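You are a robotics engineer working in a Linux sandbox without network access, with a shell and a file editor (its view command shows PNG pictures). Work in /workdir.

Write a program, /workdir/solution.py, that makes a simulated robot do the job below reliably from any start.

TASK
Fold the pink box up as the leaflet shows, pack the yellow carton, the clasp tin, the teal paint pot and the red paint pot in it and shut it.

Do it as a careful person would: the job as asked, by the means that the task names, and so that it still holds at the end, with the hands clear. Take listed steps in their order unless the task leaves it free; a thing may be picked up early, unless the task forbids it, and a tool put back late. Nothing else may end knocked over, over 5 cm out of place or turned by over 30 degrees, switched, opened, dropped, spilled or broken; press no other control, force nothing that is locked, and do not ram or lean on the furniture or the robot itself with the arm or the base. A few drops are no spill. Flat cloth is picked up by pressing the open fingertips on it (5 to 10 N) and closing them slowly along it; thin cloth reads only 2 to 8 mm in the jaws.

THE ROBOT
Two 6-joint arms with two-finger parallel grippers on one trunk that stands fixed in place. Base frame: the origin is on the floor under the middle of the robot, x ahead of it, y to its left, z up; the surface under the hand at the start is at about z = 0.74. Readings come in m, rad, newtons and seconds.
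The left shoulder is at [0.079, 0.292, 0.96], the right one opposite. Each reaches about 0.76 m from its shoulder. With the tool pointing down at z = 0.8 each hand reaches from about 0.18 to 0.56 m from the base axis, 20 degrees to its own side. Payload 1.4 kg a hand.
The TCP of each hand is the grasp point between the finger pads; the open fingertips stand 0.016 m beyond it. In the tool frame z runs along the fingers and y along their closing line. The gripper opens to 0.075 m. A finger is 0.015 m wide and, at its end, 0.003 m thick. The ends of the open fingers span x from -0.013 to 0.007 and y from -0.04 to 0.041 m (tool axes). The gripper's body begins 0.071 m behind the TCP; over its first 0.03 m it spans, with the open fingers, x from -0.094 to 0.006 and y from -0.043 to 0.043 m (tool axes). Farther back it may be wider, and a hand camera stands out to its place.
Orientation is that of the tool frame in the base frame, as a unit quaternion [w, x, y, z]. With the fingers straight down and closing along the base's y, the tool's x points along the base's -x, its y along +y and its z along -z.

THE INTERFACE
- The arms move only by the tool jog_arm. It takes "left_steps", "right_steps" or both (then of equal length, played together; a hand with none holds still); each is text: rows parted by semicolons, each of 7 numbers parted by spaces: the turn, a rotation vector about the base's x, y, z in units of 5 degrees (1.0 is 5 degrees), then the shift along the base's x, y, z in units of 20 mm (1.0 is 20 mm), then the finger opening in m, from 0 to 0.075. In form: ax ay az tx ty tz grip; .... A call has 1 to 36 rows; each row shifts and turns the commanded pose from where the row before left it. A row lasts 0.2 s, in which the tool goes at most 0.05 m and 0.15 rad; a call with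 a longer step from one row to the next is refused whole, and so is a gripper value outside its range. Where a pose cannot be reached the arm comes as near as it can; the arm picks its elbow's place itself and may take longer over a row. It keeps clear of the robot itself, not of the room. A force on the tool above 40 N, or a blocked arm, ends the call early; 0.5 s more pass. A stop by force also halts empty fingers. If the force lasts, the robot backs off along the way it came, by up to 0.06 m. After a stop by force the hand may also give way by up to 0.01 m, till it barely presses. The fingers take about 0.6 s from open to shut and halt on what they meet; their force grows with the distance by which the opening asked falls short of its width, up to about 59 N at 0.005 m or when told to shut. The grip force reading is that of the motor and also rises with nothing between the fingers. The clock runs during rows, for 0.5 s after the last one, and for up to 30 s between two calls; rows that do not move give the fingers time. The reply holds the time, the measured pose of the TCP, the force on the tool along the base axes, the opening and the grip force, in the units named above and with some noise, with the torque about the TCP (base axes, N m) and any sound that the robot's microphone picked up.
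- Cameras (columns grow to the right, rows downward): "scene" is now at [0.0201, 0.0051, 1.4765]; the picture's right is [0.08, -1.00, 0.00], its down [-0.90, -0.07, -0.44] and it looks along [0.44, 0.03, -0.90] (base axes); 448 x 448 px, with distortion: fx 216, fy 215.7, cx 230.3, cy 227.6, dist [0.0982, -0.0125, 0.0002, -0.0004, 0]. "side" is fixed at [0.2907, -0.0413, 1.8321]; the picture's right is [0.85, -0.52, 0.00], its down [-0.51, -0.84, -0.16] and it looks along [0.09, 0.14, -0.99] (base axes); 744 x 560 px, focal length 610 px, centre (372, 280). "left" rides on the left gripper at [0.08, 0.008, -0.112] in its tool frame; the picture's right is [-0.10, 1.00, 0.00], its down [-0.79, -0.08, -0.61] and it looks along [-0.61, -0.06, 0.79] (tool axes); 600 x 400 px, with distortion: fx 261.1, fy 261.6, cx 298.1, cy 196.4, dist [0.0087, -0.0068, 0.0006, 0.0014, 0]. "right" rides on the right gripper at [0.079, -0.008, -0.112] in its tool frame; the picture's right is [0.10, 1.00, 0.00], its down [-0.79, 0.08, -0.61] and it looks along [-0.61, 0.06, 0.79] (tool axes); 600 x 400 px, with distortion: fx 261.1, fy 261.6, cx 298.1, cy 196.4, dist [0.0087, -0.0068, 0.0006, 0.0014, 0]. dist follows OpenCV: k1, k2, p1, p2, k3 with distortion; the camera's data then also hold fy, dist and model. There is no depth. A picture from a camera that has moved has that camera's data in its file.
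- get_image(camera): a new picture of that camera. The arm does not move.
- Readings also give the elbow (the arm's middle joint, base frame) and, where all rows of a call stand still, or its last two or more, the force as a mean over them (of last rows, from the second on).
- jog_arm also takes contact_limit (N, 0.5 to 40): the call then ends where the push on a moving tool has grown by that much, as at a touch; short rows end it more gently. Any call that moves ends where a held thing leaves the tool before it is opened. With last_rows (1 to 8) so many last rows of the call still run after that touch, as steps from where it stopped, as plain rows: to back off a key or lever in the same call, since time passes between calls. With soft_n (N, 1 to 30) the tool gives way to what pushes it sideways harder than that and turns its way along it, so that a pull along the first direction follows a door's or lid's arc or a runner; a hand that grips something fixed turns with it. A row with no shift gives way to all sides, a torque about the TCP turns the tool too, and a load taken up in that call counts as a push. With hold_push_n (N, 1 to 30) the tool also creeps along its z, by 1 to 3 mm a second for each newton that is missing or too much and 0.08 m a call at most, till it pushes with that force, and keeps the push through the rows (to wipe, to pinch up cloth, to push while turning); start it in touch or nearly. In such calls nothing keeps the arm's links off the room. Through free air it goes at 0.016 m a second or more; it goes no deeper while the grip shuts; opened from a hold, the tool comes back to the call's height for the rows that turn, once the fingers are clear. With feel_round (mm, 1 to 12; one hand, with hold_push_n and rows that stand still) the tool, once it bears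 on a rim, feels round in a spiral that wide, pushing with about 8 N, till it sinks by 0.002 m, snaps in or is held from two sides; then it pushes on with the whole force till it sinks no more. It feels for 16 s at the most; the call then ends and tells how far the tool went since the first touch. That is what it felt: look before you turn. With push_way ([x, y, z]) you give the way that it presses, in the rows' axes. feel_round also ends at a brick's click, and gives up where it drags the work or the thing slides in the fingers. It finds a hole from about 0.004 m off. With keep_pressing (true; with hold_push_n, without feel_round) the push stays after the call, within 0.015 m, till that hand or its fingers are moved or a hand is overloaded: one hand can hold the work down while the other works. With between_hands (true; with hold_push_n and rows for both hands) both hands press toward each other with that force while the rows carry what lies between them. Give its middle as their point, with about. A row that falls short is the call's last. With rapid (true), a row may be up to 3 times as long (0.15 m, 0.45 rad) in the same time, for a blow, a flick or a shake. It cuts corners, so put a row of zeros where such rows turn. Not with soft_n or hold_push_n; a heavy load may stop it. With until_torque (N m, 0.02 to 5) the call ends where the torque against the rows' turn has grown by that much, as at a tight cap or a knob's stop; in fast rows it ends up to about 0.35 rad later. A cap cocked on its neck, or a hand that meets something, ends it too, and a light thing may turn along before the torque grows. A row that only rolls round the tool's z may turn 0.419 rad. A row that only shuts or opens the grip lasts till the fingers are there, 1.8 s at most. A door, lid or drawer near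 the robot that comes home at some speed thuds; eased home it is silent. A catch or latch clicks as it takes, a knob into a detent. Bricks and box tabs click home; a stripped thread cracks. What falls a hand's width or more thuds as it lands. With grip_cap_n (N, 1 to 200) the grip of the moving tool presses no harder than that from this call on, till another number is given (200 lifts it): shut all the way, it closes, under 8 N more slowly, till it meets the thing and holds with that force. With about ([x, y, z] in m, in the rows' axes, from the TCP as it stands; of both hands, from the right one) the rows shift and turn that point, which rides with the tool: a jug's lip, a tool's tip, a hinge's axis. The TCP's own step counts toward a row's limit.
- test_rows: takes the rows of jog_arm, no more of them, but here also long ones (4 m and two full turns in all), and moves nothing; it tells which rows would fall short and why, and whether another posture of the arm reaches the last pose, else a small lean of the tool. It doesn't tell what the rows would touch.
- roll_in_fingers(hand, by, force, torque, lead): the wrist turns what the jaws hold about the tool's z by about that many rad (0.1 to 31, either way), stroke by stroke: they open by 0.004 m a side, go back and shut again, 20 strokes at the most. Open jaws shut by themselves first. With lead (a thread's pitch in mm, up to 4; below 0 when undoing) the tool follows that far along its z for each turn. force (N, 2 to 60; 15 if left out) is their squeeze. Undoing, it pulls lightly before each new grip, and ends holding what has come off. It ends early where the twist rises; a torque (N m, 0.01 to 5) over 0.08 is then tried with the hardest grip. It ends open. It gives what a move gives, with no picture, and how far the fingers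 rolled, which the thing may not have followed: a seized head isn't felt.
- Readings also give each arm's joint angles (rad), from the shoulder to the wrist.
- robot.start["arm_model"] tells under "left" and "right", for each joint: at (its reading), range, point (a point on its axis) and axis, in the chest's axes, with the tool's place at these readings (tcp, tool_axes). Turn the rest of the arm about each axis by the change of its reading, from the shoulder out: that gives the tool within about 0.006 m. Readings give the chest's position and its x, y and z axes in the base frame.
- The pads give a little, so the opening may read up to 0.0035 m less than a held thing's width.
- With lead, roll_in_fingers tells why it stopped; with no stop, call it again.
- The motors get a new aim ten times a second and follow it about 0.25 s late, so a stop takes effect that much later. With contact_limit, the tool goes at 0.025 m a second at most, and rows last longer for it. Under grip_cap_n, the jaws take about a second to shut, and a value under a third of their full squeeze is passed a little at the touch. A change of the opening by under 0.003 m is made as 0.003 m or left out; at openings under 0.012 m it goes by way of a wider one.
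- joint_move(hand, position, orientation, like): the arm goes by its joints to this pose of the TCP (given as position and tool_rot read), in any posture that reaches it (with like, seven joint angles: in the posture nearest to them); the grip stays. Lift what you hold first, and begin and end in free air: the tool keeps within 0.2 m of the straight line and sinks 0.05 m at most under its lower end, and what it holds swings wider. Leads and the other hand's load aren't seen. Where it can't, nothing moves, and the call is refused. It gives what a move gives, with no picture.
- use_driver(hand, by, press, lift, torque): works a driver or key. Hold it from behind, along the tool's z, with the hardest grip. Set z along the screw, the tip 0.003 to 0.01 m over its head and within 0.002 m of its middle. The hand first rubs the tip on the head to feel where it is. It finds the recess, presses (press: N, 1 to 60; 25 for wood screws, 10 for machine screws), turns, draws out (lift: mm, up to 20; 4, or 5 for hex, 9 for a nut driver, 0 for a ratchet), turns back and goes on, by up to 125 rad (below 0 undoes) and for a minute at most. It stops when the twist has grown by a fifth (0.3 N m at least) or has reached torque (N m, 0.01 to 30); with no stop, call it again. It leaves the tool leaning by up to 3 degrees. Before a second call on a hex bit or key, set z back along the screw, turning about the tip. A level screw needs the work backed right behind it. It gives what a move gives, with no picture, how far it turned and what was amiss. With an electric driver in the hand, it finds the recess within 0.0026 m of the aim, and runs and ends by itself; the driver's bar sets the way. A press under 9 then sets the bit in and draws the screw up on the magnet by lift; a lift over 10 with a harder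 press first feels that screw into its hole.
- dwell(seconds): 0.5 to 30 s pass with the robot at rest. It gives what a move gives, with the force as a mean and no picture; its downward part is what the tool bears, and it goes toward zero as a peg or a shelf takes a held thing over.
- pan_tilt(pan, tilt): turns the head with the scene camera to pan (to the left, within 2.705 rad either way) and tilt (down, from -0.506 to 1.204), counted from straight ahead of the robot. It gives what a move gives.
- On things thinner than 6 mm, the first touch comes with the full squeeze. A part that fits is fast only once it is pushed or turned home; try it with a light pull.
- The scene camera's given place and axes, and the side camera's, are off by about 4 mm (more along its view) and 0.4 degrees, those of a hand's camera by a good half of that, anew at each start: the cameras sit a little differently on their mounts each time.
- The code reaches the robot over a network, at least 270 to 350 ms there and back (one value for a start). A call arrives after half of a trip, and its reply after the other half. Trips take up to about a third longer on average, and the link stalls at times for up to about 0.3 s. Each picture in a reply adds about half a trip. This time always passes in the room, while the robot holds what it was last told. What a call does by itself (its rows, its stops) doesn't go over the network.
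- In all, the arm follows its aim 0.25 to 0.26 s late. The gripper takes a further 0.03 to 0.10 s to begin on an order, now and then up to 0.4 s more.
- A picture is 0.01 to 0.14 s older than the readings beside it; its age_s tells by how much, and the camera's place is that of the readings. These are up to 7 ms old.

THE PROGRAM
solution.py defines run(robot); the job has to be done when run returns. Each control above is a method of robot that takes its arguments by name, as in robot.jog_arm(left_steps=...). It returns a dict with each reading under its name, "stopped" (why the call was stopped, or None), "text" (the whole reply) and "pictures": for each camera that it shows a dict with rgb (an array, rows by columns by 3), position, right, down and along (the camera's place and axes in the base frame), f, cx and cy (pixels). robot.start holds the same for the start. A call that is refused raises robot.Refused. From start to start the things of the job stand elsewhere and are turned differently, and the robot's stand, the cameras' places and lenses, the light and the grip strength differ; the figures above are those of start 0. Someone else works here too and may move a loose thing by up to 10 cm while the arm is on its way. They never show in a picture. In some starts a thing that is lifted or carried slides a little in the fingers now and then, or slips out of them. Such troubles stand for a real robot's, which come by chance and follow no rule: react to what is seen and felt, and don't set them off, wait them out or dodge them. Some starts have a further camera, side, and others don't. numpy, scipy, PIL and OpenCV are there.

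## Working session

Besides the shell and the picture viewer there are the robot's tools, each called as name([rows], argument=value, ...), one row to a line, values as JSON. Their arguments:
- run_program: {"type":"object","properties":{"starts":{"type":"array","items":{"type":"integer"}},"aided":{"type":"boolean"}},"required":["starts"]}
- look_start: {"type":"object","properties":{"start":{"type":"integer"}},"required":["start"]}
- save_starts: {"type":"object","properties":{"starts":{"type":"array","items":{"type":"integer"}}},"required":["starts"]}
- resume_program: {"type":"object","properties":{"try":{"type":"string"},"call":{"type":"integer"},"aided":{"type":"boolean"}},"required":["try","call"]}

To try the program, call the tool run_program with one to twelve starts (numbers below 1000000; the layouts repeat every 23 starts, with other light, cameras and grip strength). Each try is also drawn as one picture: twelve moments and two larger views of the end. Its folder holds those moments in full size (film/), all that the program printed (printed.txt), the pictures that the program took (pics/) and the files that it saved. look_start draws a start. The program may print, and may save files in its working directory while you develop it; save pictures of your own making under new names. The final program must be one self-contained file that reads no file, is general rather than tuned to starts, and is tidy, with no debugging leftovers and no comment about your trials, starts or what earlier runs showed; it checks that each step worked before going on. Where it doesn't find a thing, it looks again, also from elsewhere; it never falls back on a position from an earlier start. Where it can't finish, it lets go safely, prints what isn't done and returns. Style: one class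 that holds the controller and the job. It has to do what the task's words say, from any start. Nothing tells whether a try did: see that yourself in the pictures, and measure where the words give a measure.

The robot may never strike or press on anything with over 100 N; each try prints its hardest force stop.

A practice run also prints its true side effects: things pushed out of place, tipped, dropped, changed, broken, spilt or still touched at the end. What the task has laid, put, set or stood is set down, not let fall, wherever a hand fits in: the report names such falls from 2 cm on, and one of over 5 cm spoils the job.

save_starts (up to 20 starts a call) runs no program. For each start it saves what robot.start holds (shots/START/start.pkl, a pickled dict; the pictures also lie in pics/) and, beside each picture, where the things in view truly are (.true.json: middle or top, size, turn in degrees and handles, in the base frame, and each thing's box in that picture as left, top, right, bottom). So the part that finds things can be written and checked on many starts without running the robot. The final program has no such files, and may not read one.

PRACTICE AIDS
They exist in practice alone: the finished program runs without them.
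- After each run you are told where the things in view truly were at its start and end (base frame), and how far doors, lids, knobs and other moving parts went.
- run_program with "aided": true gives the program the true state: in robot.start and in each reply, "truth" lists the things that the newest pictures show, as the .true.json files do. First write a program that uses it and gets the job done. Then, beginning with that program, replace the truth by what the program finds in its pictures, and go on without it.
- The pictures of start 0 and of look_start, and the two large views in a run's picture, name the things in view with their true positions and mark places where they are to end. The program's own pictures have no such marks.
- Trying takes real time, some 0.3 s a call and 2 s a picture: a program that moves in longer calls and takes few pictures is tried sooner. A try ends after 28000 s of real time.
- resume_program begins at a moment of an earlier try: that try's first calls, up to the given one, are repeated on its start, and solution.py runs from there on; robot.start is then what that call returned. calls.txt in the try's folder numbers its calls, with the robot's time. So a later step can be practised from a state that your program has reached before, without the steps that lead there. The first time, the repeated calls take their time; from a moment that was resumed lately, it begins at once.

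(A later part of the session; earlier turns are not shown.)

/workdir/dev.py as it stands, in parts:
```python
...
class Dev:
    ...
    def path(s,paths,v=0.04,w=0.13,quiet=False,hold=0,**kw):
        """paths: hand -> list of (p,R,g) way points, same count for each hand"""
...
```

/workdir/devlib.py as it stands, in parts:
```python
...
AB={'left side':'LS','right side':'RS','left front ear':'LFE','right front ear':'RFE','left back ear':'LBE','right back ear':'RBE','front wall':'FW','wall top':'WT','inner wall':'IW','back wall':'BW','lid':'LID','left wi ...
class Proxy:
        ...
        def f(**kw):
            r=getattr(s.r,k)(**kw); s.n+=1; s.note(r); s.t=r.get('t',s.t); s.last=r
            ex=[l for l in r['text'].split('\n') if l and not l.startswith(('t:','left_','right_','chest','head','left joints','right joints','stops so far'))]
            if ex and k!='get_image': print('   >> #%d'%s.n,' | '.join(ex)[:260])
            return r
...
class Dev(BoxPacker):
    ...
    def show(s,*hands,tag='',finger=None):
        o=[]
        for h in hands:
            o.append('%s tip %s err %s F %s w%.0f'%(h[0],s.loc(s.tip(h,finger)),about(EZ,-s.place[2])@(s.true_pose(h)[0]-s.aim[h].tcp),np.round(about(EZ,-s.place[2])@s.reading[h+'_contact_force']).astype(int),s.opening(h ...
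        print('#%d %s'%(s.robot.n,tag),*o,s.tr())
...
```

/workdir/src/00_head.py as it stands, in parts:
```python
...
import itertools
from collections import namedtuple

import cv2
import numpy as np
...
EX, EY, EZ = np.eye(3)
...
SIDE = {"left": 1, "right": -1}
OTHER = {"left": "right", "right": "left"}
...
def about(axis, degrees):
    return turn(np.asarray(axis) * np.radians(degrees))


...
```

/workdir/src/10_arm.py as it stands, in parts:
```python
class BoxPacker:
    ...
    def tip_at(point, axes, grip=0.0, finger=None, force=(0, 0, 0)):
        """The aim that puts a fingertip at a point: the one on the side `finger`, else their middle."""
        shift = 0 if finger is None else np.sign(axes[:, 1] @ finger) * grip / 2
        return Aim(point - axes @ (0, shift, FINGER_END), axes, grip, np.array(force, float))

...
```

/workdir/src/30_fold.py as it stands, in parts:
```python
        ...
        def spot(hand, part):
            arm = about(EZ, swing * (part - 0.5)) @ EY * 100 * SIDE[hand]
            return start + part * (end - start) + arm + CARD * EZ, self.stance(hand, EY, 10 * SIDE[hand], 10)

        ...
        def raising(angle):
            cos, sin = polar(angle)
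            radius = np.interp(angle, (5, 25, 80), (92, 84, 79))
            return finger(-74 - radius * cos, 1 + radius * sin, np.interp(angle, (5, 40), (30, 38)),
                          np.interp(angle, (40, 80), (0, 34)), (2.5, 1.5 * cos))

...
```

```bash
cd /workdir; cat src/30_fold.py; cat devlib.py; cat solution.py
```

```text
    # ------------------------------------------------------------------ working on the card

    def look(self, hand, u, v, folds=None, height=150.0, place=(8, 3), reaches=(20, 12, 8, 5, 3, 3)):
        """Looks at the box from over one of its points, and updates its place and the given folds."""
        point = self.spot(u, v)
        pitch = np.clip((point[0] - 400) / 6, 0, 35)
        axes = self.stance(hand, EY, pitch=pitch)
        tcp = flat(point, height) - EX * (2.2 * pitch)
        self.travel({hand: Aim(flat((max(tcp[0], 270), tcp[1]), height), axes, 0.0, np.zeros(3))})
        _, self.place, self.folds, _, agree = self.fit(self.shoot(hand), place=place, folds=folds, reaches=reaches)
        return agree

    def press(self, spots, force, others=None):
        """Sets each hand's shut fingertips on its point, with its tool axes, and bears down.

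        Hands in `others` go to their aims meanwhile.
        """
        goals = {hand: self.tip_at(point + 10 * EZ, axes) for hand, (point, axes) in spots.items()}
        self.travel({**goals, **(others or {})})
        self.settle(*goals, *(others or {}), within=1.5)
        self.move({hand: [self.tip_at(point, axes), self.tip_at(point, axes), self.tip_at(point, axes, force=-force * EZ)]
                   for hand, (point, axes) in spots.items()}, speed=40)

    def let_go(self, *hands, rise=60.0):
        self.move({hand: [self.shifted(hand, 0 * EZ), self.shifted(hand, 8 * EZ), self.shifted(hand, rise * EZ)]
                   for hand in hands})

    def slide(self, goal, pivot=0.0):
        """One stroke that draws the flat blank towards a place, with a fingertip of each hand on it."""
        swing = wrap(goal[2] - self.place[2])
        start = self.spot(0, pivot)
        end = flat(goal) + about(EZ, goal[2]) @ EY * pivot

        def spot(hand, part):
            arm = about(EZ, swing * (part - 0.5)) @ EY * 100 * SIDE[hand]
            return start + part * (end - start) + arm + CARD * EZ, self.stance(hand, EY, 10 * SIDE[hand], 10)

        def drawing(hand, part):
            heading = unit(spot(hand, part + 0.01)[0] - spot(hand, part)[0])
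            return self.tip_at(*spot(hand, part), force=12 * (0.5 * heading - EZ))

        self.press({hand: spot(hand, 0) for hand in SIDE}, 12)
        self.move({hand: [drawing(hand, part) for part in np.linspace(0, 1, 11)] for hand in SIDE}, speed=60)
        self.show(*SIDE, tag="slid")
        self.let_go(*SIDE)
        self.place = np.array(goal, float)

    def crease(self, name):
        """Middle of the crease of a panel whose parent lies flat, and the way out from it."""
        panel = PANELS[name]
        return self.spot(*panel.crease, CARD / 2), self.way(*panel.out)

    def on_arc(self, name, radius, angle):
        """The point of a panel's underside at a distance from its crease, and the way it folds there."""
        middle, out = self.crease(name)
        cos, sin = polar(angle)
        normal = EZ * cos - out * sin
        return middle + radius * (out * cos + EZ * sin) - CARD / 2 * normal, normal

    def pitch_for(self, point):
        """How far forward a hand has to point to work at a place."""
        return float(np.clip((point[0] - 440) / 4, 0, 35))

    def prebend(self, hand, name, span, raised=False, top=50):
        """Starts a crease: one hand holds the panel down, the other lifts the card by its far edge.

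        An edge that lies flat is held by friction alone, so it is first lifted just a little. After
        that it stays off the table, and the finger gets under it.
        """
        middle, out = self.crease(name)
        lifter, pitch = OTHER[hand], self.pitch_for(middle)

        def lifting(angle, back=0.0, push=0.0, down=0.0, tilt=4.0):
            cos, sin = polar(angle)
            along = EZ * sin - out * cos
            return self.tip_at(middle + (span + back) * along - 0.5 * EZ, self.stance(lifter, -out, tilt, pitch),
                               75, -out, -push * along - down * EZ)

        def carrying(angle):
            return lifting(angle, np.interp(angle, (5, 45), (0, -14)), np.interp(angle, (5, 25), (5, 2)),
                           tilt=np.interp(angle, (0, 15), (12, 30)))

        ready = lifting(0, 6)._replace(tcp=lifting(0, 6).tcp + 8 * EZ)
        self.press({hand: (middle + 13 * out + CARD / 2 * EZ, self.stance(hand, out, 15, pitch))}, 28, {lifter: ready})
        for _ in range(0 if raised else 4):
            self.go(lifter, lifting(0, 6), lifting(0, 6, 0, 8), lifting(0, 2, 4, 8), lifting(0, 0, 8, 8),
                    lifting(0, 0, 11.5, 8), lifting(0, 0, 10.5, 4),
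                    *(lifting(angle, 0, 10.5) for angle in (0.5, 1, 3, 7, 12, 17, 22)), speed=28)
            held = np.linalg.norm(self.tip(lifter, -out) - middle) > span - 15
            self.show(lifter, tag=f"22 {held} {np.linalg.norm(self.tip(lifter, -out) - middle) - span:.1f}", finger=-out)
            self.go(lifter, *(lifting(angle, 0, 7) for angle in (16, 10, 6, 3) if held),
                    lifting(3 if held else 20, 12), ready, speed=100)
            if held:
                break
        self.go(lifter, lifting(0, 6, tilt=10), lifting(0, 6, 0, 5, 10), lifting(0, 2, 4, 5, 10), lifting(0, 0, 7, 4, 10),
                *(carrying(angle) for angle in (1, 3, 6, 10, 15)), speed=50)
        self.show(lifter, tag="15", finger=-out)
        self.go(lifter, *(carrying(angle) for angle in np.linspace(20, top, 7)), speed=80)
        self.show(hand, lifter, tag="top", finger=-out)
        self.go(lifter, *(carrying(angle) for angle in np.linspace(top - 5, 14, 6)), speed=150)
        self.move({hand: [self.shifted(hand, 0 * EZ), self.shifted(hand, 30 * EZ)],
                   lifter: [*(lifting(angle, -5, 1, tilt=30) for angle in (10, 6, 3)), lifting(2, 14, tilt=30)]}, speed=100)

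    def bend(self, hand, name, length, rest, goal, force=4.5):
        """Folds a panel from the angle at which it rests to `goal`, with a finger from underneath."""
        middle, out = self.crease(name)
        axes = self.stance(hand, out, 42, self.pitch_for(middle))

        def pushing(radius, angle, push=force):
            point, normal = self.on_arc(name, radius, angle)
            return self.tip_at(flat(point, max(point[2], 3)), axes, 30, out, push * normal)

        if rest < 25:
            start = pushing(length + 10, 0, 0)
            self.travel({hand: start._replace(tcp=start.tcp + 5 * EZ)})
            self.settle(hand, within=1.5)
            self.go(hand, start, pushing(length - 9, 0, 0)._replace(force=-2 * out - EZ), speed=30)
            self.show(hand, tag="under", finger=out)
            self.go(hand, *(pushing(length - 10, angle, force * 0.7) for angle in range(10, 71, 10)), speed=40)
            self.show(hand, tag="70", finger=out)
            self.go(hand, pushing(length - 8, 45, 0), pushing(length - 2, 20, 0), pushing(length + 4, 10, 0), speed=60)
            rest = 30
        else:
            self.travel({hand: pushing(length + 10, max(rest - 50, 10), 0)})
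        radius = length - 16
        self.go(hand, pushing(radius, max(rest - 40, 10), 0),
                *(pushing(radius, angle) for angle in np.arange(goal, rest - 5, -12)[::-1]), speed=40)
        self.show(hand, tag="goal", finger=out)
        for _ in range(2):
            offset = self.tip(hand, out) - middle
            reached = np.degrees(np.arctan2(offset[2], offset @ out) + CARD / 2 / np.linalg.norm(offset))
            print("reached", reached)
            if reached > goal - 3:
                break
            self.settle(hand)
            self.show(hand, tag="more", finger=out)
        self.go(hand, *(pushing(radius + 4, angle, 0) for angle in np.arange(goal - 15, 0.66 * (goal - 23) - 15, -15)),
                speed=60)

    def fold_ear(self, hand, end):
        """Sweeps an ear round with one finger and pinches it against its side wall.

        The fingertip starts low and far out on the ear, or the side wall would lean in and jam it.
        """
        side = SIDE[hand]
        inward = self.way(side, 0)

        def finger(a, b, tilt, pitch, roll, grip, push=(0, 0), z=24):
            axes = about(EZ, side * roll) @ self.stance(hand, -inward, tilt, pitch)
            point = self.spot(side * (a - 86.5), end * (68.2 + b), z)
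            return self.tip_at(point, axes, grip, inward, self.way(side * push[0], end * push[1]))

        if end < 0:
            sweep = [finger(-28, 52, 25, 0, 0, 0), finger(-8, 52, 25, 0, 10, 0), finger(16, 48, 25, 0, 40, 0, (1, 0)),
                     finger(36, 34, 20, 3, 45, 20, (0.5, -1)), finger(44, 14, 5, 10, 15, 64, (0, -1.5), 26),
                     finger(36, -6, 0, 10, 0, 58, (-0.5, -1.5), 26), finger(26, -14, 0, 10, 0, 36, (-1, -1))]
            pinch = finger(17, -16, 0, 10, 0, 21)
        else:
            sweep = [finger(-28, 42, 30, 0, 0, 0), finger(-6, 42, 30, 0, 0, 0), finger(16, 40, 30, 0, 0, 0, (1, 0)),
                     finger(32, 26, 25, 0, 0, 20, (0.5, -1)), finger(37, 4, 8, 0, 0, 60, (0, -1.5)),
                     finger(32, -16, 0, 0, 0, 54, (-0.5, -1.5)), finger(26, -25, 0, 0, 0, 36, (-1, -1))]
            pinch = finger(17, -27, 0, 0, 0, 21)
        self.travel({hand: sweep[0]}, over=85)
        self.settle(hand, within=1.5)
        for aim in sweep[1:]:
            self.go(hand, aim, speed=60)
            self.show(hand, tag="sweep", finger=inward)
        self.go(hand, pinch, pinch, pinch, speed=30)
        self.show(hand, tag="pinch", finger=inward)
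        back = [aim._replace(force=np.zeros(3)) for aim in sweep[:3:-1]]
        self.go(hand, *back, back[-1]._replace(tcp=back[-1].tcp + 45 * EZ), speed=80)
        self.show(hand, tag="off", finger=inward)

    def grasp_side(self, hand, v=20.0):
        """Takes the side wall on the hand's own side between the fingers."""
        side = SIDE[hand]
        aim = self.tip_at(self.spot(-86.5 * side, v, 14), self.stance(hand, self.way(side, 0)), 44)
        self.travel({hand: aim})
        self.settle(hand, within=1.5)
        self.go(hand, aim._replace(grip=0), grip_cap_n=30)
        self.show(hand, tag="grasp")
        return aim._replace(grip=0)

    def carry(self, hand, goal):
        """Draws the box that the hand holds over the table to another place."""
        aim, change = self.shifted(hand, 0 * EZ), np.array(goal) - self.place
        change[2] = wrap(change[2])
        aims = []
        for part in np.linspace(0.1, 1, 10):
            swing = about(EZ, part * change[2])
            aims.append(aim._replace(tcp=flat(self.place + part * change) + swing @ (aim.tcp - flat(self.place)),
                                     axes=swing @ aim.axes))
        self.go(hand, *aims, speed=80)
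        self.settle(hand, within=1.5)
        self.place = self.place + change
        self.show(hand, tag="carried")

    def fold_front(self, hand):
        """Raises the front wall and rolls the inner wall over the ears till its tabs snap in.

        The other hand holds a side wall. It lifts the box first, so that a finger gets under the edge.
        """
        holder, back = OTHER[hand], self.way(0, 1)
        hold, upright = self.aim[holder], np.column_stack([self.way(-SIDE[hand], 0), SIDE[hand] * back, -EZ])

        def finger(v, z, tilt, grip=0.0, force=(0, 0)):
            axes = about(self.way(1, 0), tilt) @ about(back, -15 * SIDE[hand]) @ upright
            return self.tip_at(self.spot(-SIDE[hand] * np.interp(v, (-150, -60), (22, 38)), v, z), axes, grip, back, self.way(0, *force))

        def raising(angle):
            cos, sin = polar(angle)
            radius = np.interp(angle, (5, 25, 80), (92, 84, 79))
            return finger(-74 - radius * cos, 1 + radius * sin, np.interp(angle, (5, 40), (30, 38)),
                          np.interp(angle, (40, 80), (0, 34)), (2.5, 1.5 * cos))

        self.travel({hand: finger(-179, 12, 30)})
        self.settle(hand, within=1.5)
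        self.go(holder, hold._replace(tcp=hold.tcp + 55 * EZ), speed=60)
        self.show(holder, hand, tag="lifted", finger=back)
        self.go(hand, finger(-176, 8, 30), finger(-165, 8, 30, 0, (2, 0)), speed=30)
        self.show(holder, hand, tag="under", finger=back)
        self.move({hand: [raising(angle) for angle in np.linspace(7, 22, 9)],
                   holder: [hold._replace(tcp=hold.tcp + rise * EZ) for rise in np.linspace(48, 0, 8)]
                   + [hold._replace(force=-15 * EZ)]}, speed=60)
        self.show(holder, hand, tag="down", finger=back)
        for angle in 35, 50, 65, 80, 92:
            self.go(hand, raising(angle), speed=60)
        for step in [(-54, 81, 38, 38, (4, -2)), (-38, 70, 38, 44, (4, -4)), (-32, 52, 33, 50, (4, -6)),
                     (-35, 32, 20, 41, (4, -9)), (-42, 16, 6, 30, (4, -10)), (-43, 6, 0, 28, (3, -6)),
                     (-43, 6, 0, 28, (3, 0))]:
            self.go(hand, finger(*step), speed=50) or self.go(hand, finger(*step), speed=50)
        self.show(hand, tag="rolled", finger=back)
        self.clicks = 0
        for _ in range(3):
            for step in [(-52, 6, 0, 18, (2, 0)), (-63, 6, 0, 0, (2, 0)), (-58, 6, 0, 11, (0, 0)), (-58, 4, 0, 11, (0, -4))]:
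                self.go(hand, finger(*step), speed=40)
                self.show(hand, tag="pinch", finger=back)
            if self.clicks >= 2:
                break
        self.go(hand, finger(-36, 8, 0, 56))

    def release(self, hand):
        """Lets go of a wall and rises from it."""
        self.go(hand, self.shifted(hand, 0 * EZ))
        self.go(hand, self.shifted(hand, 0 * EZ, grip=44), grip_cap_n=200)
        self.go(hand, self.shifted(hand, 70 * EZ))

    def pushing(self, hand, name, radius, angle, push=0.0, grip=30.0):
        """The aim of the slanting hand whose lower finger is under a panel, at this angle of it."""
        middle, out = self.crease(name)
        point, normal = self.on_arc(name, radius, angle)
        axes = self.stance(hand, out, 42, self.pitch_for(middle))
        return self.tip_at(flat(point, max(point[2], 3)), axes, grip, out, push * normal)

    def fold_lid_part(self, hand, name, length, goal, stand):
        """Folds a wing or the flap. The other hand lifts the box to let a finger under it, then holds the lid."""
        holder, (middle, out) = OTHER[hand], self.crease(name)
        hold, radius = self.aim[holder], length - 13
        self.travel({hand: self.pushing(hand, name, length + 16, 0, 0, 75)._replace(force=np.zeros(3))})
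        self.settle(hand, within=1.5)
        self.go(holder, hold._replace(tcp=hold.tcp + 45 * EZ), speed=60)
        self.show(holder, tag="lifted")
        self.go(hand, self.pushing(hand, name, radius, 0, 0, 75), speed=40)
        self.show(hand, tag="under", finger=out)
        self.go(holder, hold, speed=40)
        self.release(holder)
        self.show(hand, tag="propped", finger=out)
        point = self.spot(*stand, CARD)
        self.press({holder: (point, self.stance(holder, -out, 20, self.pitch_for(point)))}, 25)
        self.show(holder, tag="pressed")
        for angles in (15, 30, 45), (60, 75, 90), (105, 120, 135), (145, 155, goal):
            self.go(hand, *(self.pushing(hand, name, radius, angle, 3 + angle / 30, np.interp(angle, (0, 60), (75, 30)))
                            for angle in angles), speed=40)
            self.show(hand, tag=f"{angles}", finger=out)
        for _ in range(2):
            offset = self.tip(hand, out) - middle
            reached = np.degrees(np.arctan2(offset[2], offset @ out) + CARD / 2 / np.linalg.norm(offset))
            print("reached", reached)
            if reached > goal - 3:
                break
            self.settle(hand)
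            self.show(hand, tag="more", finger=out)
        self.go(hand, *(self.pushing(hand, name, radius + 4, angle) for angle in np.arange(goal - 15, 0.66 * (goal - 23) - 20, -15)),
                speed=60)
        self.let_go(*SIDE)
        self.folds[name] = 0.665 * (goal - 30)
"""development wrapper: builds box.py from src/, counts calls, prints truth, saves/restores state"""
import glob,pickle,os,sys,numpy as np,cv2,time,importlib.util
from PIL import Image
np.set_printoptions(precision=1,suppress=True,linewidth=220)
SRC=''.join(open(f).read() for f in sorted(glob.glob('/workdir/src/*.py')))
import types,linecache
box=types.ModuleType('box'); sys.modules['box']=box
linecache.cache['box.py']=(len(SRC),None,SRC.splitlines(True),'box.py')
exec(compile(SRC,'box.py','exec'),box.__dict__)
from box import *
AB={'left side':'LS','right side':'RS','left front ear':'LFE','right front ear':'RFE','left back ear':'LBE','right back ear':'RBE','front wall':'FW','wall top':'WT','inner wall':'IW','back wall':'BW','lid':'LID','left wing':'LW','right wing':'RW','flap':'FL'}
class Proxy:
    def __init__(s,robot): s.r=robot; s.start=robot.start; s.n=0; s.T={}; s.Refused=robot.Refused; s.note(robot.start); s.t=robot.start['t']; s.said=None
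    def note(s,r):
        t=r.get('truth') or []
        s.fresh=t['things'] if isinstance(t,dict) else t
        for x in s.fresh: s.T[x['name'].replace('pink box ','').replace('lid wing','wing').replace('lid flap','flap')]=x
    def __getattr__(s,k):
        def f(**kw):
            r=getattr(s.r,k)(**kw); s.n+=1; s.note(r); s.t=r.get('t',s.t); s.last=r
            ex=[l for l in r['text'].split('\n') if l and not l.startswith(('t:','left_','right_','chest','head','left joints','right joints','stops so far'))]
            if ex and k!='get_image': print('   >> #%d'%s.n,' | '.join(ex)[:260])
            return r
        return f
class Dev(BoxPacker):
    def __init__(s,robot):
        p=Proxy(robot); s.log=[]; s.said={}; s.clicks=0
        if robot.start['t']>0.5:
            q=np.r_[robot.start['left_joint angles'],robot.start['right_joint angles']]
            fs=glob.glob('/workdir/states/%d_*.pkl'%round(robot.start['t']))+glob.glob('/workdir/states/%d_*.pkl'%(round(robot.start['t'])-1))
            d,f=min((np.abs(pickle.load(open(f,'rb'))['q']-q).max()-1e-12*os.path.getmtime(f),f) for f in fs)
            st=pickle.load(open(f,'rb')); s.__dict__.update(st['d']); p.n=st['n']; p.T={**st['T'],**p.T}; p.start=dict(robot.start,pictures=st['pics'])
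            s.robot=p; s.reading=robot.start; print('resumed',st['name'],'#',p.n,'dq %.4f'%d)
        else: super().__init__(p)
    def mark(s,name):
        s.said={}
        s.reading=s.robot.dwell(seconds=0.5)
        d={k:v for k,v in s.__dict__.items() if k not in('robot','reading','log','said')}
        pics={k:dict(v,rgb=np.broadcast_to(np.uint8(0),v['rgb'].shape)) for k,v in s.robot.start['pictures'].items()}
        pickle.dump(dict(d=d,n=s.robot.n,name=name,T=s.robot.T,pics=pics,q=np.r_[s.reading['left_joint angles'],s.reading['right_joint angles']]),open('/workdir/states/%d_%d.pkl'%(round(s.reading['t']),time.time_ns()),'wb'))
        print('== MARK',name,'call',s.robot.n,'t%.0f'%s.robot.t,s.tr())
    def tr(s):
        now={x['name'] for x in s.robot.fresh}; T=s.robot.T
        o=' '.join('%s=%.0f'%(a,T[k]['now']) for k,a in AB.items() if k in T and T[k]['name'] in now and abs(T[k]['now']-s.said.get(k,0))>1.5)
        s.said.update({k:T[k]['now'] for k in AB if k in T and abs(T[k]['now']-s.said.get(k,0))>1.5})
        b=T.get('pink box')
        return o+(' | %.0f %.0f %.0f y%.0f t%s'%(*np.array(b['centre'])*1e3-ORIGIN,b['yaw'],b['tilt']) if b and 'pink box' in now else '')
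    def move(s,paths,**k):
        ok=super().move(paths,**k)
        for h in paths: s.log.append((h,s.joints(h,s.aim[h]),s.inverse(h,*s.sent[h]),s.angles(h),s.heading[h].copy(),s.aim[h].force,s.lead[h].copy(),s.reading[h+'_contact_force']))
        pickle.dump(s.log,open('moves.pkl','wb'))
        return ok
    def loc(s,p): return about(EZ,-s.place[2])@(p-flat(s.place))
    def show(s,*hands,tag='',finger=None):
        o=[]
        for h in hands:
            o.append('%s tip %s err %s F %s w%.0f'%(h[0],s.loc(s.tip(h,finger)),about(EZ,-s.place[2])@(s.true_pose(h)[0]-s.aim[h].tcp),np.round(about(EZ,-s.place[2])@s.reading[h+'_contact_force']).astype(int),s.opening(h)))
        print('#%d %s'%(s.robot.n,tag),*o,s.tr())
    def draw(s,picture,place,folds):
        im=picture['rgb'].copy(); _,_,px,_,lone=s.edges(picture,s.frames(place,folds))
        for u,l in zip(px,lone): cv2.circle(im,tuple(int(round(v)) for v in u),1,(0,200,0) if l else (0,0,255),-1)
        return im
    def shoot(s,camera):
        p=super().shoot(camera); s.last_pic=None
        pickle.dump(dict(pic={k:v for k,v in p.items() if k!='smooth'},place=s.place,folds=s.folds,T=s.robot.T,fresh=[x['name'] for x in s.robot.fresh],cam=camera,aim=s.aim),open('shot_%03d.pkl'%s.robot.n,'wb'))
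        return p
def loadshot(f):
    d=pickle.load(open(f,'rb')); d['pic']['smooth']=cv2.GaussianBlur(d['pic']['rgb'].astype(np.float32),(0,0),0.7); return d
def bare():
    b=Dev.__new__(Dev); b.place=np.zeros(3); b.folds=dict.fromkeys(PANELS,0.0); return b
def sheet(ims,cols=3,out='/workdir/v/m.png',scale=1):
    ims=[cv2.resize(i,(600,int(i.shape[0]*600/i.shape[1]))) if i.shape[1]!=600 else i for i in ims]; h=max(i.shape[0] for i in ims)
    ims=[np.pad(i,((0,h-i.shape[0]),(0,0),(0,0))) for i in ims]; ims+=[ims[0]*0]*(-len(ims)%cols)
    im=np.vstack([np.hstack(ims[i:i+cols]) for i in range(0,len(ims),cols)])
    Image.fromarray(cv2.resize(im,None,fx=scale,fy=scale,interpolation=cv2.INTER_AREA)).save(out)
def relocate(d,name,hand,to):
    """dev only: move an item by truth"""
    t=d.robot.T[name]; p=np.array(t['centre'])*1e3-ORIGIN; h=t['size'][2]*1e3; w=t['size'][1]*1e3
    base=np.array([60,300*SIDE[hand],0]); rad=unit(flat(p-base)); pitch=np.clip((np.linalg.norm(flat(p-base))-440)/5,0,38)
    out=about(EZ,t['yaw'])@EY if 'carton' in name else np.cross(EZ,rad)
    R=d.stance(hand,out,0,pitch); a=d.tip_at(flat(p,5),R,min(75,w+24))
    if pitch>5: a=a._replace(tcp=flat(p,max(h/2,17)))
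    d.travel({hand:a._replace(tcp=a.tcp+30*EZ)}); d.settle(hand,within=2); d.go(hand,a,speed=80)
    g=a._replace(grip=0); d.go(hand,g,grip_cap_n=15); w2=d.opening(hand)
    to=flat(to,a.tcp[2]); b=g._replace(tcp=to+1*EZ,axes=d.stance(hand,EY,0,pitch))
    d.travel({hand:b._replace(tcp=to+12*EZ)},over=80); d.go(hand,b,speed=40); d.go(hand,b._replace(grip=min(75,w+20)),grip_cap_n=200); d.let_go(hand)
    print(name,'w %.1f'%w2,'->',d.robot.T[name]['centre'],d.robot.T[name]['tilt'])
def lk(d,hand,u,v,folds,**k):
    n=d.look(hand,u,v,folds,**k); print('look',n,d.place,{AB[k]:round(d.folds[k]) for k in folds},'T:',d.tr())
P0=np.array([[104,7,-145],[105,-20,-146],[82,-20,-133],[-2,15,-59],[3,-53,-62],[3,53,-62],[-88,52,-87],[-94,-55,-80],[6,-59,-114],[6,59,-114],[-69,47,-148],[-94,-55,-120],[0,0,0]],float)
def margin(aim,hand='right'):
    P=P0.copy(); P[4:10,1]+=np.sign(P[4:10,1])*aim.grip/75*17
    if hand=='left': P[:,1]*=-1
    W=aim.tcp+(P+(0,0,16))@aim.axes.T
    return (W[:,0]-157+np.clip(W[:,2]-124,0,None)*3).min()
def state(pat):
    st=pickle.load(open(sorted(glob.glob('/workdir/states/%s_*.pkl'%pat))[-1],'rb')); b=bare(); b.__dict__.update(st['d']); return b
import sys; sys.path.insert(0,'/workdir')
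from devlib import *
def run(robot):
    d=Dev(robot)
    d.fold_front('right'); d.let_go('right',rise=90)
    d.folds.update({k:90 for k in PANELS if 'front ear' in k or 'side' in k or k in('front wall',)}); d.folds.update({'wall top':82,'inner wall':98,'left back ear':81,'right back ear':81})
    d.park('right'); d.go('left',d.shifted('left',0*EZ)); d.carry('left',(335,10,-90)); d.release('left'); d.park('left')
    lk(d,'right',0,40,{}); d.mark('front')
    for h in ('right','left'):
        o=OTHER[h]; d.park(h); d.grasp_side(o); d.carry(o,(335,10,-90))
        d.fold_lid_part(h,h+' wing',37.5,165,(30*SIDE[h],185)); d.park(o); lk(d,h,0,60,{h+' wing':10})
    d.mark('wings')
```

```bash
cd /workdir; ls v start0/pics runs/038_start1 runs/038_start1/film | head -120; cat shots/0/pics/*scene*.true.json | head -c 5000
```

```text
runs/038_start1:
calls.txt
film
film.png
moves.pkl
pics
printed.txt
shot_251.pkl
shot_282.pkl
shot_308.pkl
solution.py

runs/038_start1/film:
00_397s.png
01_418s.png
02_418s.png
03_440s.png
04_464s.png
05_464s.png
06_489s.png
07_489s.png
08_516s.png
09_544s.png
10_544s.png
11_572s.png

start0/pics:
000_left.json
000_left.png
000_right.json
000_right.png
000_scene.json
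000_scene.png
000_side.json
000_side.png

v:
a.png
b.png
c.png
cal0.pkl
cal0.png
cal1.pkl
cal1.png
cal2.pkl
cal2.png
m.png
o0.png
o1.png
{"time_s": 0.0, "things": [{"name": "pink box", "centre": [0.428, 0.017, 0.741], "size": [0.173, 0.143, 0.003], "yaw": -59.0, "tilt": 0, "foot_top_z": [0.74, 0.743], "box": [207, 198, 263, 244]}, {"name": "yellow carton", "centre": [0.317, -0.244, 0.753], "size": [0.085, 0.048, 0.026], "yaw": -25.0, "tilt": 0, "foot_top_z": [0.74, 0.766], "box": [293, 236, 317, 264]}, {"name": "pink box inside", "top": [0.429, 0.018, 0.743], "size": [0.146, 0.106], "yaw": -59.0}, {"name": "clasp tin", "centre": [0.495, -0.202, 0.751], "size": [0.05, 0.05, 0.022], "yaw": -50.0, "tilt": 0, "foot_top_z": [0.74, 0.762]}, {"name": "teal paint pot", "centre": [0.39, 0.206, 0.756], "size": [0.034, 0.034, 0.032], "yaw": -142.0, "tilt": 0, "foot_top_z": [0.74, 0.772], "box": [180, 217, 191, 228]}, {"name": "red paint pot", "centre": [0.271, 0.267, 0.756], "size": [0.034, 0.034, 0.032], "yaw": 106.0, "tilt": 0, "foot_top_z": [0.74, 0.772], "box": [156, 245, 168, 257]}, {"name": "pink box left side", "centre": [0.372, 0.111, 0.741], "moves": "turns", "axis": [0.86, 0.51, 0.0], "pivot": [0.384, 0.091, 0.741], "now": 0.0, "shut_open": [90.0, 0.0], "box": [197, 215, 223, 247]}, {"name": "pink box inner wall", "centre": [0.303, -0.058, 0.741], "handles": [[0.291, -0.065, 0.741]], "moves": "turns", "axis": [-0.51, 0.86, 0.0], "pivot": [0.322, -0.046, 0.741], "now": 0.0, "shut_open": [90.0, 0.0], "box": [230, 236, 275, 265]}, {"name": "pink box wall top", "centre": [0.325, -0.045, 0.741], "moves": "turns", "axis": [-0.51, 0.86, 0.0], "pivot": [0.328, -0.043, 0.741], "now": -0.0, "shut_open": [90.0, 0.0], "box": [229, 235, 269, 254]}, {"name": "pink box front wall", "centre":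 [0.347, -0.032, 0.741], "moves": "turns", "axis": [-0.51, 0.86, 0.0], "pivot": [0.366, -0.02, 0.741], "now": -0.0, "shut_open": [90.0, 0.0], "box": [223, 225, 269, 254]}, {"name": "pink box right front ear", "centre": [0.401, -0.126, 0.741], "handles": [[0.379, -0.134, 0.741]], "moves": "turns", "axis": [-0.51, 0.86, 0.0], "pivot": [0.426, -0.112, 0.741], "now": -0.0, "shut_open": [90.0, 0.0], "box": [263, 220, 278, 237]}, {"name": "pink box left back ear", "centre": [0.453, 0.158, 0.741], "handles": [[0.474, 0.16, 0.741]], "moves": "turns", "axis": [0.51, -0.86, 0.0], "pivot": [0.43, 0.146, 0.741], "now": 0.0, "shut_open": [90.0, 0.0], "box": [194, 205, 207, 218]}, {"name": "pink box left front ear", "centre": [0.289, 0.061, 0.741], "handles": [[0.275, 0.042, 0.741]], "moves": "turns", "axis": [-0.51, 0.86, 0.0], "pivot": [0.313, 0.076, 0.741], "now": -0.0, "shut_open": [90.0, 0.0], "box": [212, 243, 229, 260]}, {"name": "pink box right side", "centre": [0.484, -0.077, 0.741], "moves": "turns", "axis": [-0.86, -0.51, 0.0], "pivot": [0.472, -0.058, 0.741], "now": 0.0, "shut_open": [90.0, 0.0], "box": [246, 195, 272, 225]}, {"name": "pink box back wall", "centre": [0.509, 0.065, 0.741], "moves": "turns", "axis": [0.51, -0.86, 0.0], "pivot": [0.489, 0.053, 0.741], "now": -0.0, "shut_open": [90.0, 0.0], "box": [204, 190, 246, 214]}, {"name": "pink box left lid wing", "centre": [0.537, 0.197, 0.741], "handles": [[0.54, 0.213, 0.741]], "moves": "turns", "axis": [0.86, 0.51, 0.0], "pivot": [0.543, 0.181, 0.741], "now": 0.0, "shut_open": [90.0, 0.0], "box": [187, 191, 201, 204]}]}
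```

View /workdir/start0/pics/000_scene.png

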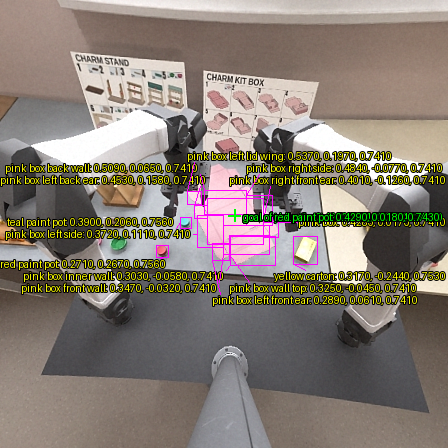

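View /workdir/runs/038_start1/film.png

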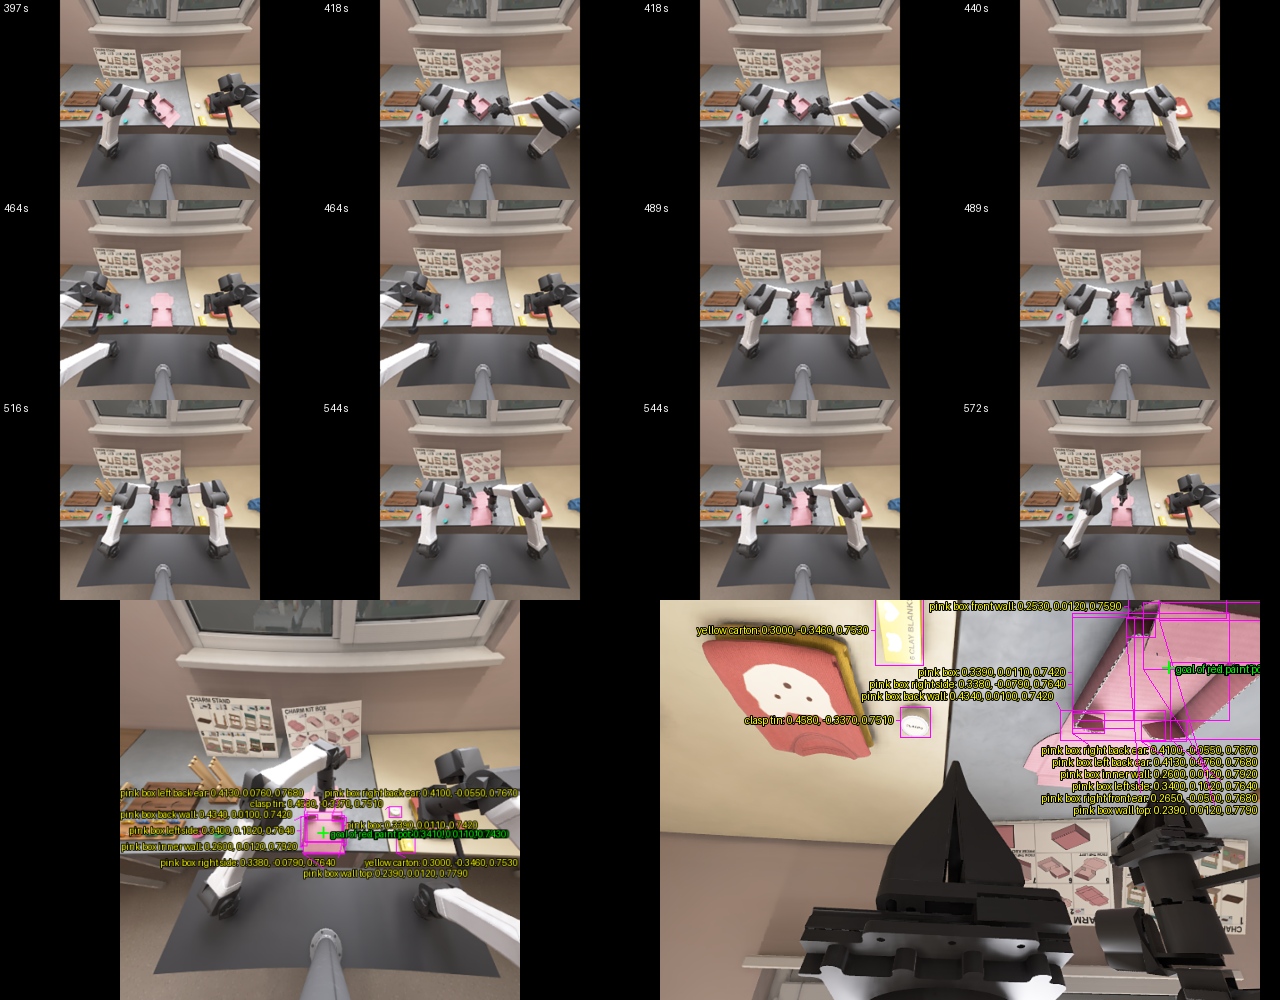

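```bash
cd /workdir; cat runs/037_start1/printed.txt | head -20; echo; cat runs/036_start1/printed.txt | head -30; grep -l -i leaflet -r runs/*/printed.txt | head; ls runs; ls pics old
```

```text
resumed rolled # 226 dq -0.0018
#227 A G2 r tip [ 40.4 -36.7  11.8] err [2.6 3.5 5.5] F [-1 -6  6] w27 LS=91 RS=90 LFE=90 RFE=90 LBE=80 RBE=82 FW=90 WT=98 IW=54 | 410 18 1 y-43 t0
#228 A G3 r tip [ 40.4 -36.1  12.3] err [2.6 4.2 6. ] F [ 0 -9  3] w27 LS=91 RS=90 LFE=90 RFE=90 LBE=80 RBE=82 FW=90 WT=98 IW=54 | 410 18 1 y-43 t0
#229 A G24 r tip [ 42.1 -42.4  12.5] err [4.2 4.1 6.3] F [ 0 -4  0] w21 LS=91 RS=89 LFE=90 RFE=90 LBE=80 RBE=82 FW=90 WT=88 IW=73 | 410 18 1 y-43 t0
#230 A G54 r tip [ 41.9 -54.1  13.4] err [4.  1.4 7.3] F [2 5 4] w9 LS=91 RS=88 LFE=90 RFE=90 LBE=80 RBE=82 FW=90 WT=71 IW=109 | 411 18 1 y-43 t0
#231 E G2 r tip [ 41.8 -54.3  11.6] err [4.  0.7 5.6] F [-1  0  2] w11 LS=91 RS=89 LFE=90 RFE=90 LBE=80 RBE=82 FW=90 WT=78 IW=101 | 410 18 2 y-43 t0
   >> #232 heard: click, click
#232 E G1 r tip [ 41.8 -54.9   8.8] err [3.9 0.1 4.7] F [-2 -3  3] w11 LS=91 RS=89 LFE=90 RFE=90 LBE=80 RBE=82 FW=90 WT=81 IW=98 | 410 18 1 y-43 t0
#233 E G54 r tip [ 41.1 -55.4   9.5] err [ 3.3 -4.5  3.6] F [ 0 -6 -1] w9 LS=91 RS=89 LFE=90 RFE=90 LBE=80 RBE=82 FW=90 WT=81 IW=99 | 410 18 2 y-43 t0
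#234 B G54 r tip [ 42.6 -55.7  13. ] err [ 4.8 -2.1  7.5] F [ -2 -12   5] w9 LS=91 RS=89 LFE=90 RFE=90 LBE=80 RBE=82 FW=91 WT=83 IW=98 BW=2 | 411 18 4 y-43 t2
#235 B G54 r tip [ 43.5 -53.8  15.1] err [ 5.7 -3.2 10.3] F [ 0 -7 11] w12 LS=91 RS=89 LFE=90 RFE=90 LBE=80 RBE=82 FW=91 WT=84 IW=97 BW=4 | 412 18 6 y-42 t3
#236 B G54 r tip [ 41.7 -54.8   8.5] err [ 3.9 -2.8  2.5] F [1 6 0] w8 LS=91 RS=89 LFE=90 RFE=90 LBE=80 RBE=82 FW=90 WT=82 IW=98 | 411 19 1 y-43 t0
#237 O G0 r tip [ 40.5 -36.3   9.3] err [ 2.9 -1.   3.3] F [ 1  4 -2] w60 LS=91 RS=89 LFE=90 RFE=90 LBE=80 RBE=82 FW=89 WT=82 IW=97 | 411 19 1 y-43 t0

resumed held # 208 dq -0.0018
#211 lifted l tip [-86.8  21.2  67.2] err [-1.3  1.1 -1.8] F [ 0  0 -2] w2 r tip [  21.7 -179.3   11.3] err [-0.2 -0.2 -0.8] F [-1  0 -2] w0 LS=74 LFE=80 RFE=78 LBE=80 RBE=83 | 404 16 32 y-44 t16
#212 under l tip [-87.   23.   67.1] err [-1.5  2.7 -1.9] F [ 0  1 -2] w2 r tip [  23.6 -163.1   10.2] err [1.6 1.8 2.1] F [ 1 -4  1] w0 LS=74 LFE=80 RFE=78 LBE=80 RBE=83 FW=2 | 407 19 32 y-44 t16
#213 down l tip [-89.6  23.8  10.2] err [-3.9  3.4 -3.8] F [-5  1 12] w2 r tip [  26.2 -153.1   33.9] err [4.  0.  1.1] F [ 1  2 -4] w0 LS=90 LFE=81 RFE=78 LBE=80 RBE=83 FW=16 WT=10 IW=9 | 408 17 1 y-44 t0
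== MARK rolled call 226 t427 LS=91 RS=90 LFE=90 RFE=90 LBE=80 RBE=82 FW=90 WT=98 IW=48 | 410 18 2 y-43 t0
#227 A G3 r tip [ 40.1 -36.7  12.2] err [2.3 3.5 5.9] F [ 0 -4  8] w27 LS=91 RS=90 LFE=90 RFE=90 LBE=80 RBE=82 FW=90 WT=98 IW=54 | 410 18 1 y-43 t0
#228 A G4 r tip [ 40.4 -36.1  12.8] err [2.6 4.2 6.5] F [-1 -9  1] w27 LS=91 RS=90 LFE=90 RFE=90 LBE=80 RBE=82 FW=90 WT=98 IW=54 | 410 18 1 y-43 t0
#229 A G22 r tip [ 42.1 -43.2  12.6] err [4.3 3.5 6.4] F [0 2 3] w20 LS=91 RS=89 LFE=90 RFE=90 LBE=80 RBE=82 FW=90 WT=87 IW=74 | 411 18 1 y-43 t0
#230 A G54 r tip [ 42.5 -54.1  13.3] err [4.6 1.6 7.2] F [-2 -7  3] w9 LS=91 RS=88 LFE=90 RFE=90 LBE=80 RBE=82 FW=90 WT=72 IW=108 | 411 18 1 y-43 t0
#233 B G54 r tip [ 43.  -56.1  14.8] err [ 4.8 -1.3  6.1] F [1 8 4] w11 LS=90 RS=88 LFE=90 RFE=90 LBE=80 RBE=82 FW=90 WT=64 IW=114 | 410 14 2 y-45 t1
#234 B G54 r tip [ 43.5 -55.6  16.6] err [ 5.3 -2.   5.1] F [-1  0  0] w13 LS=90 RS=88 LFE=90 RFE=90 LBE=80 RBE=82 FW=90 WT=55 IW=118 | 410 13 3 y-45 t1
#235 B G53 r tip [ 41.9 -59.2  14.3] err [ 3.8 -3.7  5.9] F [-1 -2  2] w9 LS=90 RS=88 LFE=90 RFE=90 LBE=80 RBE=82 FW=90 WT=69 IW=111 | 410 13 3 y-45 t1
#236 B G52 r tip [ 42.2 -58.7  13.2] err [ 4.2 -2.9  6.2] F [ -2 -10   2] w9 LS=90 RS=88 LFE=90 RFE=90 LBE=80 RBE=82 FW=90 WT=74 IW=106 | 410 13 1 y-45 t0
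#238 C G52 r tip [ 45.6 -56.   18.1] err [ 7.4 -0.2  4.2] F [  0   3 -10] w8 LS=91 RS=88 LFE=90 RFE=90 LBE=80 RBE=82 FW=90 WT=74 IW=106 | 412 14 4 y-44 t1
#239 C G51 r tip [ 43.3 -57.5  12. ] err [ 5.4 -1.7  5. ] F [ 0 -4 12] w8 LS=90 RS=88 LFE=90 RFE=90 LBE=80 RBE=82 FW=90 WT=74 IW=107 | 412 14 1 y-44 t0
003_start1
004_start1
005_start1
006_start1
007_start1
008_start1
009_start1
010_start1
011_start1
012_start1
013_start1
014_start1
015_start1
016_start0
016_start1
016_start2
017_start1
017_start2
018_start1
019_start1
020_start1
021_start1
022_start1
023_start1
024_start1
025_start1
026_start1
027_start1
028_start1
029_start1
030_start1
031_start1
032_start1
033_start1
034_start1
035_start1
036_start1
037_start1
038_start1
old:
avg.npy
cal1.py
cal2.py
cal3.py
cal4.py
fing.py
geo.py
kin.py
tab.py

pics:
```

```bash
cd /workdir; python - <<'E'
s=open('src/30_fold.py').read()
old=s[s.index("    def fold_front(self, hand):"):s.index("        def raising(angle):")]
new='''    def at_front(self, hand, v, z, tilt, grip=0.0, force=(0, 0)):
        """The aim of the hand that works the front wall, by its finger on the lid's side."""
        back = self.way(0, 1)
        upright = np.column_stack([self.way(-SIDE[hand], 0), SIDE[hand] * back, -EZ])
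        axes = about(self.way(1, 0), tilt) @ about(back, -15 * SIDE[hand]) @ upright
        point = self.spot(-SIDE[hand] * np.interp(v, (-150, -60), (22, 38)), v, z)
        return self.tip_at(point, axes, grip, back, self.way(0, *force))

    def fold_front(self, hand):
        """Raises the front wall and rolls the inner wall over the ears till its tabs snap in.

        The other hand holds a side wall. It lifts the box first, so that a finger gets under the edge.
        """
        holder, back = OTHER[hand], self.way(0, 1)
        hold, finger = self.aim[holder], partial(self.at_front, hand)

'''
s=s.replace(old,new); open('src/30_fold.py','w').write(s)
h=open('src/00_head.py').read().replace("from collections import namedtuple\n","from collections import namedtuple\nfrom functools import partial\n"); open('src/00_head.py','w').write(h)
E
cat > solution.py <<'E'
import sys; sys.path.insert(0,'/workdir')
from devlib import *
def run(robot):
    d=Dev(robot); h='right'; back=d.way(0,1); f=lambda *a: d.at_front(h,*a)
    def sh(t):
        d.said={k:(-99 if k in('front wall','wall top','inner wall') else d.robot.T[k]['now']) for k in AB if k in d.robot.T}; d.show(h,tag=t+' G%.0f'%d.reading['right_gripper_force'],finger=back)
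    d.clicks=0
    d.go(h,f(-43,8,0,28,(3,-3)),speed=40); d.go(h,f(-48,12,0,20,(2,0)),speed=40); sh('pre')
    for cap in (6,9,12,16):
        d.go(h,f(-57,12,0,0),speed=40,grip_cap_n=cap); sh('cap%d'%cap)
        d.go(h,f(-57,8,0,0,(0,-1.5*cap)),speed=10); sh('down')
        if d.clicks>=2: break
        d.go(h,f(-50,12,0,17),speed=40); sh('open')
E
```

```text
(no output)
```

resume_program(try="036_start1", call=226, aided=true)

```text
start 1: the program ran to its end; ended at 446 s after 14 calls; force stops 0; side effects: kit box front is still touched; kit box inner is still touched; kit box left side is still touched; picture: runs/039_start1/film.png
truly, at the start (base frame, m): pink box middle [0.461, 0.035, 0.741], turned -91.0 degrees; yellow carton middle [0.366, -0.161, 0.753], turned -152.0 degrees; pink box inside top [0.462, 0.035, 0.743], turned -91.0 degrees; clasp tin middle [0.68, -0.177, 0.751], turned 92.0 degrees; teal paint pot middle [0.405, 0.264, 0.756], turned -136.0 degrees; red paint pot middle [0.564, 0.198, 0.756], turned 179.0 degrees; folded t-shirt middle [0.45, -0.513, 0.771], turned -89.0 degrees; folded t-shirt middle [0.441, -0.51, 0.75], turned -91.0 degrees; pink box left front ear middle [0.367, 0.146, 0.741], turned to -0.0 degrees (shut 90.0, open 0.0); pink box inner wall middle [0.315, 0.039, 0.741], turned to 0.0 degrees (shut 90.0, open 0.0); pink box wall top middle [0.341, 0.038, 0.741], turned to -0.0 degrees (shut 90.0, open 0.0); pink box front wall middle [0.367, 0.037, 0.741], turned to -0.0 degrees (shut 90.0, open 0.0); pink box left side middle [0.464, 0.144, 0.741], turned to 0.0 degrees (shut 90.0, open 0.0); pink box right front ear middle [0.361, -0.072, 0.741], turned to -0.0 degrees (shut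 90.0, open 0.0); pink box left back ear middle [0.557, 0.141, 0.741], turned to 0.0 degrees (shut 90.0, open 0.0); green clay dish middle [0.34, 0.476, 0.751], turned -90.0 degrees
truly, at the end (base frame, m): pink box middle [0.409, 0.018, 0.743], turned -44.0 degrees; yellow carton middle [0.3, -0.346, 0.753], turned 180.0 degrees; pink box inside top [0.411, 0.019, 0.745], turned -44.0 degrees; clasp tin middle [0.458, -0.337, 0.751], turned 81.0 degrees; teal paint pot middle [0.29, 0.329, 0.756], turned -130.0 degrees; red paint pot middle [0.444, 0.353, 0.756], turned -171.0 degrees; pink box right front ear middle [0.404, -0.072, 0.768], turned to 89.6 degrees (shut 90.0, open 0.0); pink box left side middle [0.347, 0.078, 0.764], turned to 91.7 degrees (shut 90.0, open 0.0); pink box inner wall middle [0.367, -0.025, 0.768], turned to 91.0 degrees (shut 90.0, open 0.0); pink box front wall middle [0.359, -0.034, 0.766], turned to 89.4 degrees (shut 90.0, open 0.0); pink box wall top middle [0.361, -0.031, 0.789], turned to 77.0 degrees (shut 90.0, open 0.0); pink box left back ear middle [0.415, 0.113, 0.764], turned to 80.3 degrees (shut 90.0, open 0.0); pink box right side middle [0.472, -0.042, 0.768], turned to 88.5 degrees (shut 90.0, open 0.0); pink box back wall middle [0.475, 0.086, 0.743], turned to 0.4 degrees (shut 90.0, open 0.0); pink box right back ear middle [0.503, 0.027, 0.768], turned to 82.5 degrees (shut 90.0, open 0.0); pink box left lid wing middle [0.467, 0.221, 0.742], turned to 1.2 degrees (shut 90.0, open 0.0)
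truly, parts that move: pink box left front ear turns from 90 (shut) to 0 (open) degrees: -0 at the start, -0 to -0 on the way, -0 at the end; pink box inner wall turns from 90 (shut) to 0 (open) degrees: 0 at the start, 0 to 91 on the way, 91 at the end; pink box wall top turns from 90 (shut) to 0 (open) degrees: -0 at the start, -0 to 97.8 on the way, 77 at the end; pink box front wall turns from 90 (shut) to 0 (open) degrees: -0 at the start, -0 to 90.3 on the way, 89.4 at the end; pink box left side turns from 90 (shut) to 0 (open) degrees: 0 at the start, 0 to 91.7 on the way, 91.7 at the end; pink box right front ear turns from 90 (shut) to 0 (open) degrees: -0 at the start, -0 to 89.6 on the way, 89.6 at the end; pink box left back ear turns from 90 (shut) to 0 (open) degrees: 0 at the start, 0 to 80.3 on the way, 80.3 at the end; pink box right side turns from 90 (shut) to 0 (open) degrees: 90.3 at the start, 88.5 to 90.3 on the way, 88.5 at the end
resumed rolled # 226 dq -0.0018
   >> #228 stopped in row 1 (right hand): the held thing left the tool; the commanded pose is now the measured one
#228 pre G42 r tip [ 40.8 -44.6  18. ] err [0. 0. 0.] F [ 0 -1  1] w18 FW=90 WT=86 IW=75 | 411 18 2 y-43 t0
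#229 cap6 G6 r tip [ 39.7 -44.6  16.4] err [1.7 2.7 4.4] F [ 1  1 10] w19 FW=90 WT=87 IW=74 | 411 18 1 y-43 t0
#230 down G7 r tip [ 40.3 -43.3   9.4] err [2.2 3.  1.3] F [ 0 -1 14] w21 FW=90 WT=87 IW=74 | 411 18 1 y-43 t0
#231 open G6 r tip [ 40.2 -44.2  12.1] err [ 2.2  3.6 -0. ] F [2 6 0] w21 FW=89 WT=88 IW=74 | 411 18 1 y-43 t0
#232 cap9 G6 r tip [ 39.7 -44.3  12.4] err [1.7 2.1 0.3] F [-1 -7 -1] w21 FW=88 WT=88 IW=74 | 411 18 2 y-43 t0
#233 down G8 r tip [ 40.3 -44.8   7.7] err [ 2.3  1.4 -0.3] F [-1  0 15] w22 FW=89 WT=88 IW=74 | 410 18 1 y-43 t0
#234 open G8 r tip [ 39.1 -44.5  10.3] err [ 1.   3.1 -1.8] F [ 2  5 -1] w21 FW=88 WT=88 IW=74 | 410 18 1 y-43 t0
#235 cap12 G10 r tip [ 39.1 -44.8  11.2] err [ 1.1  1.6 -0.9] F [ 0 -6  0] w21 FW=89 WT=87 IW=76 | 410 18 2 y-43 t1
#236 down G10 r tip [ 39.8 -46.4   6.7] err [ 1.8  0.  -1.3] F [ 0 -1 17] w21 FW=89 WT=87 IW=76 | 409 18 1 y-44 t0
#237 open G9 r tip [ 39.7 -45.9  10. ] err [ 1.6  2.  -2. ] F [0 1 0] w21 FW=88 WT=87 IW=76 | 409 18 2 y-44 t0
#238 cap16 G13 r tip [ 39.5 -47.2  10.3] err [ 1.4  0.5 -1.7] F [-2 -7  0] w19 FW=89 WT=79 IW=87 | 410 18 2 y-44 t0
#239 down G14 r tip [ 38.9 -49.7   5.5] err [ 0.9 -1.5 -2.4] F [ 0  0 22] w18 FW=90 WT=76 IW=91 | 409 18 1 y-44 t0
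#240 open G6 r tip [ 39.5 -48.7  11.6] err [ 1.4  0.9 -0.3] F [ 1  0 -1] w18 FW=89 WT=77 IW=91 | 409 18 3 y-44 t1
```

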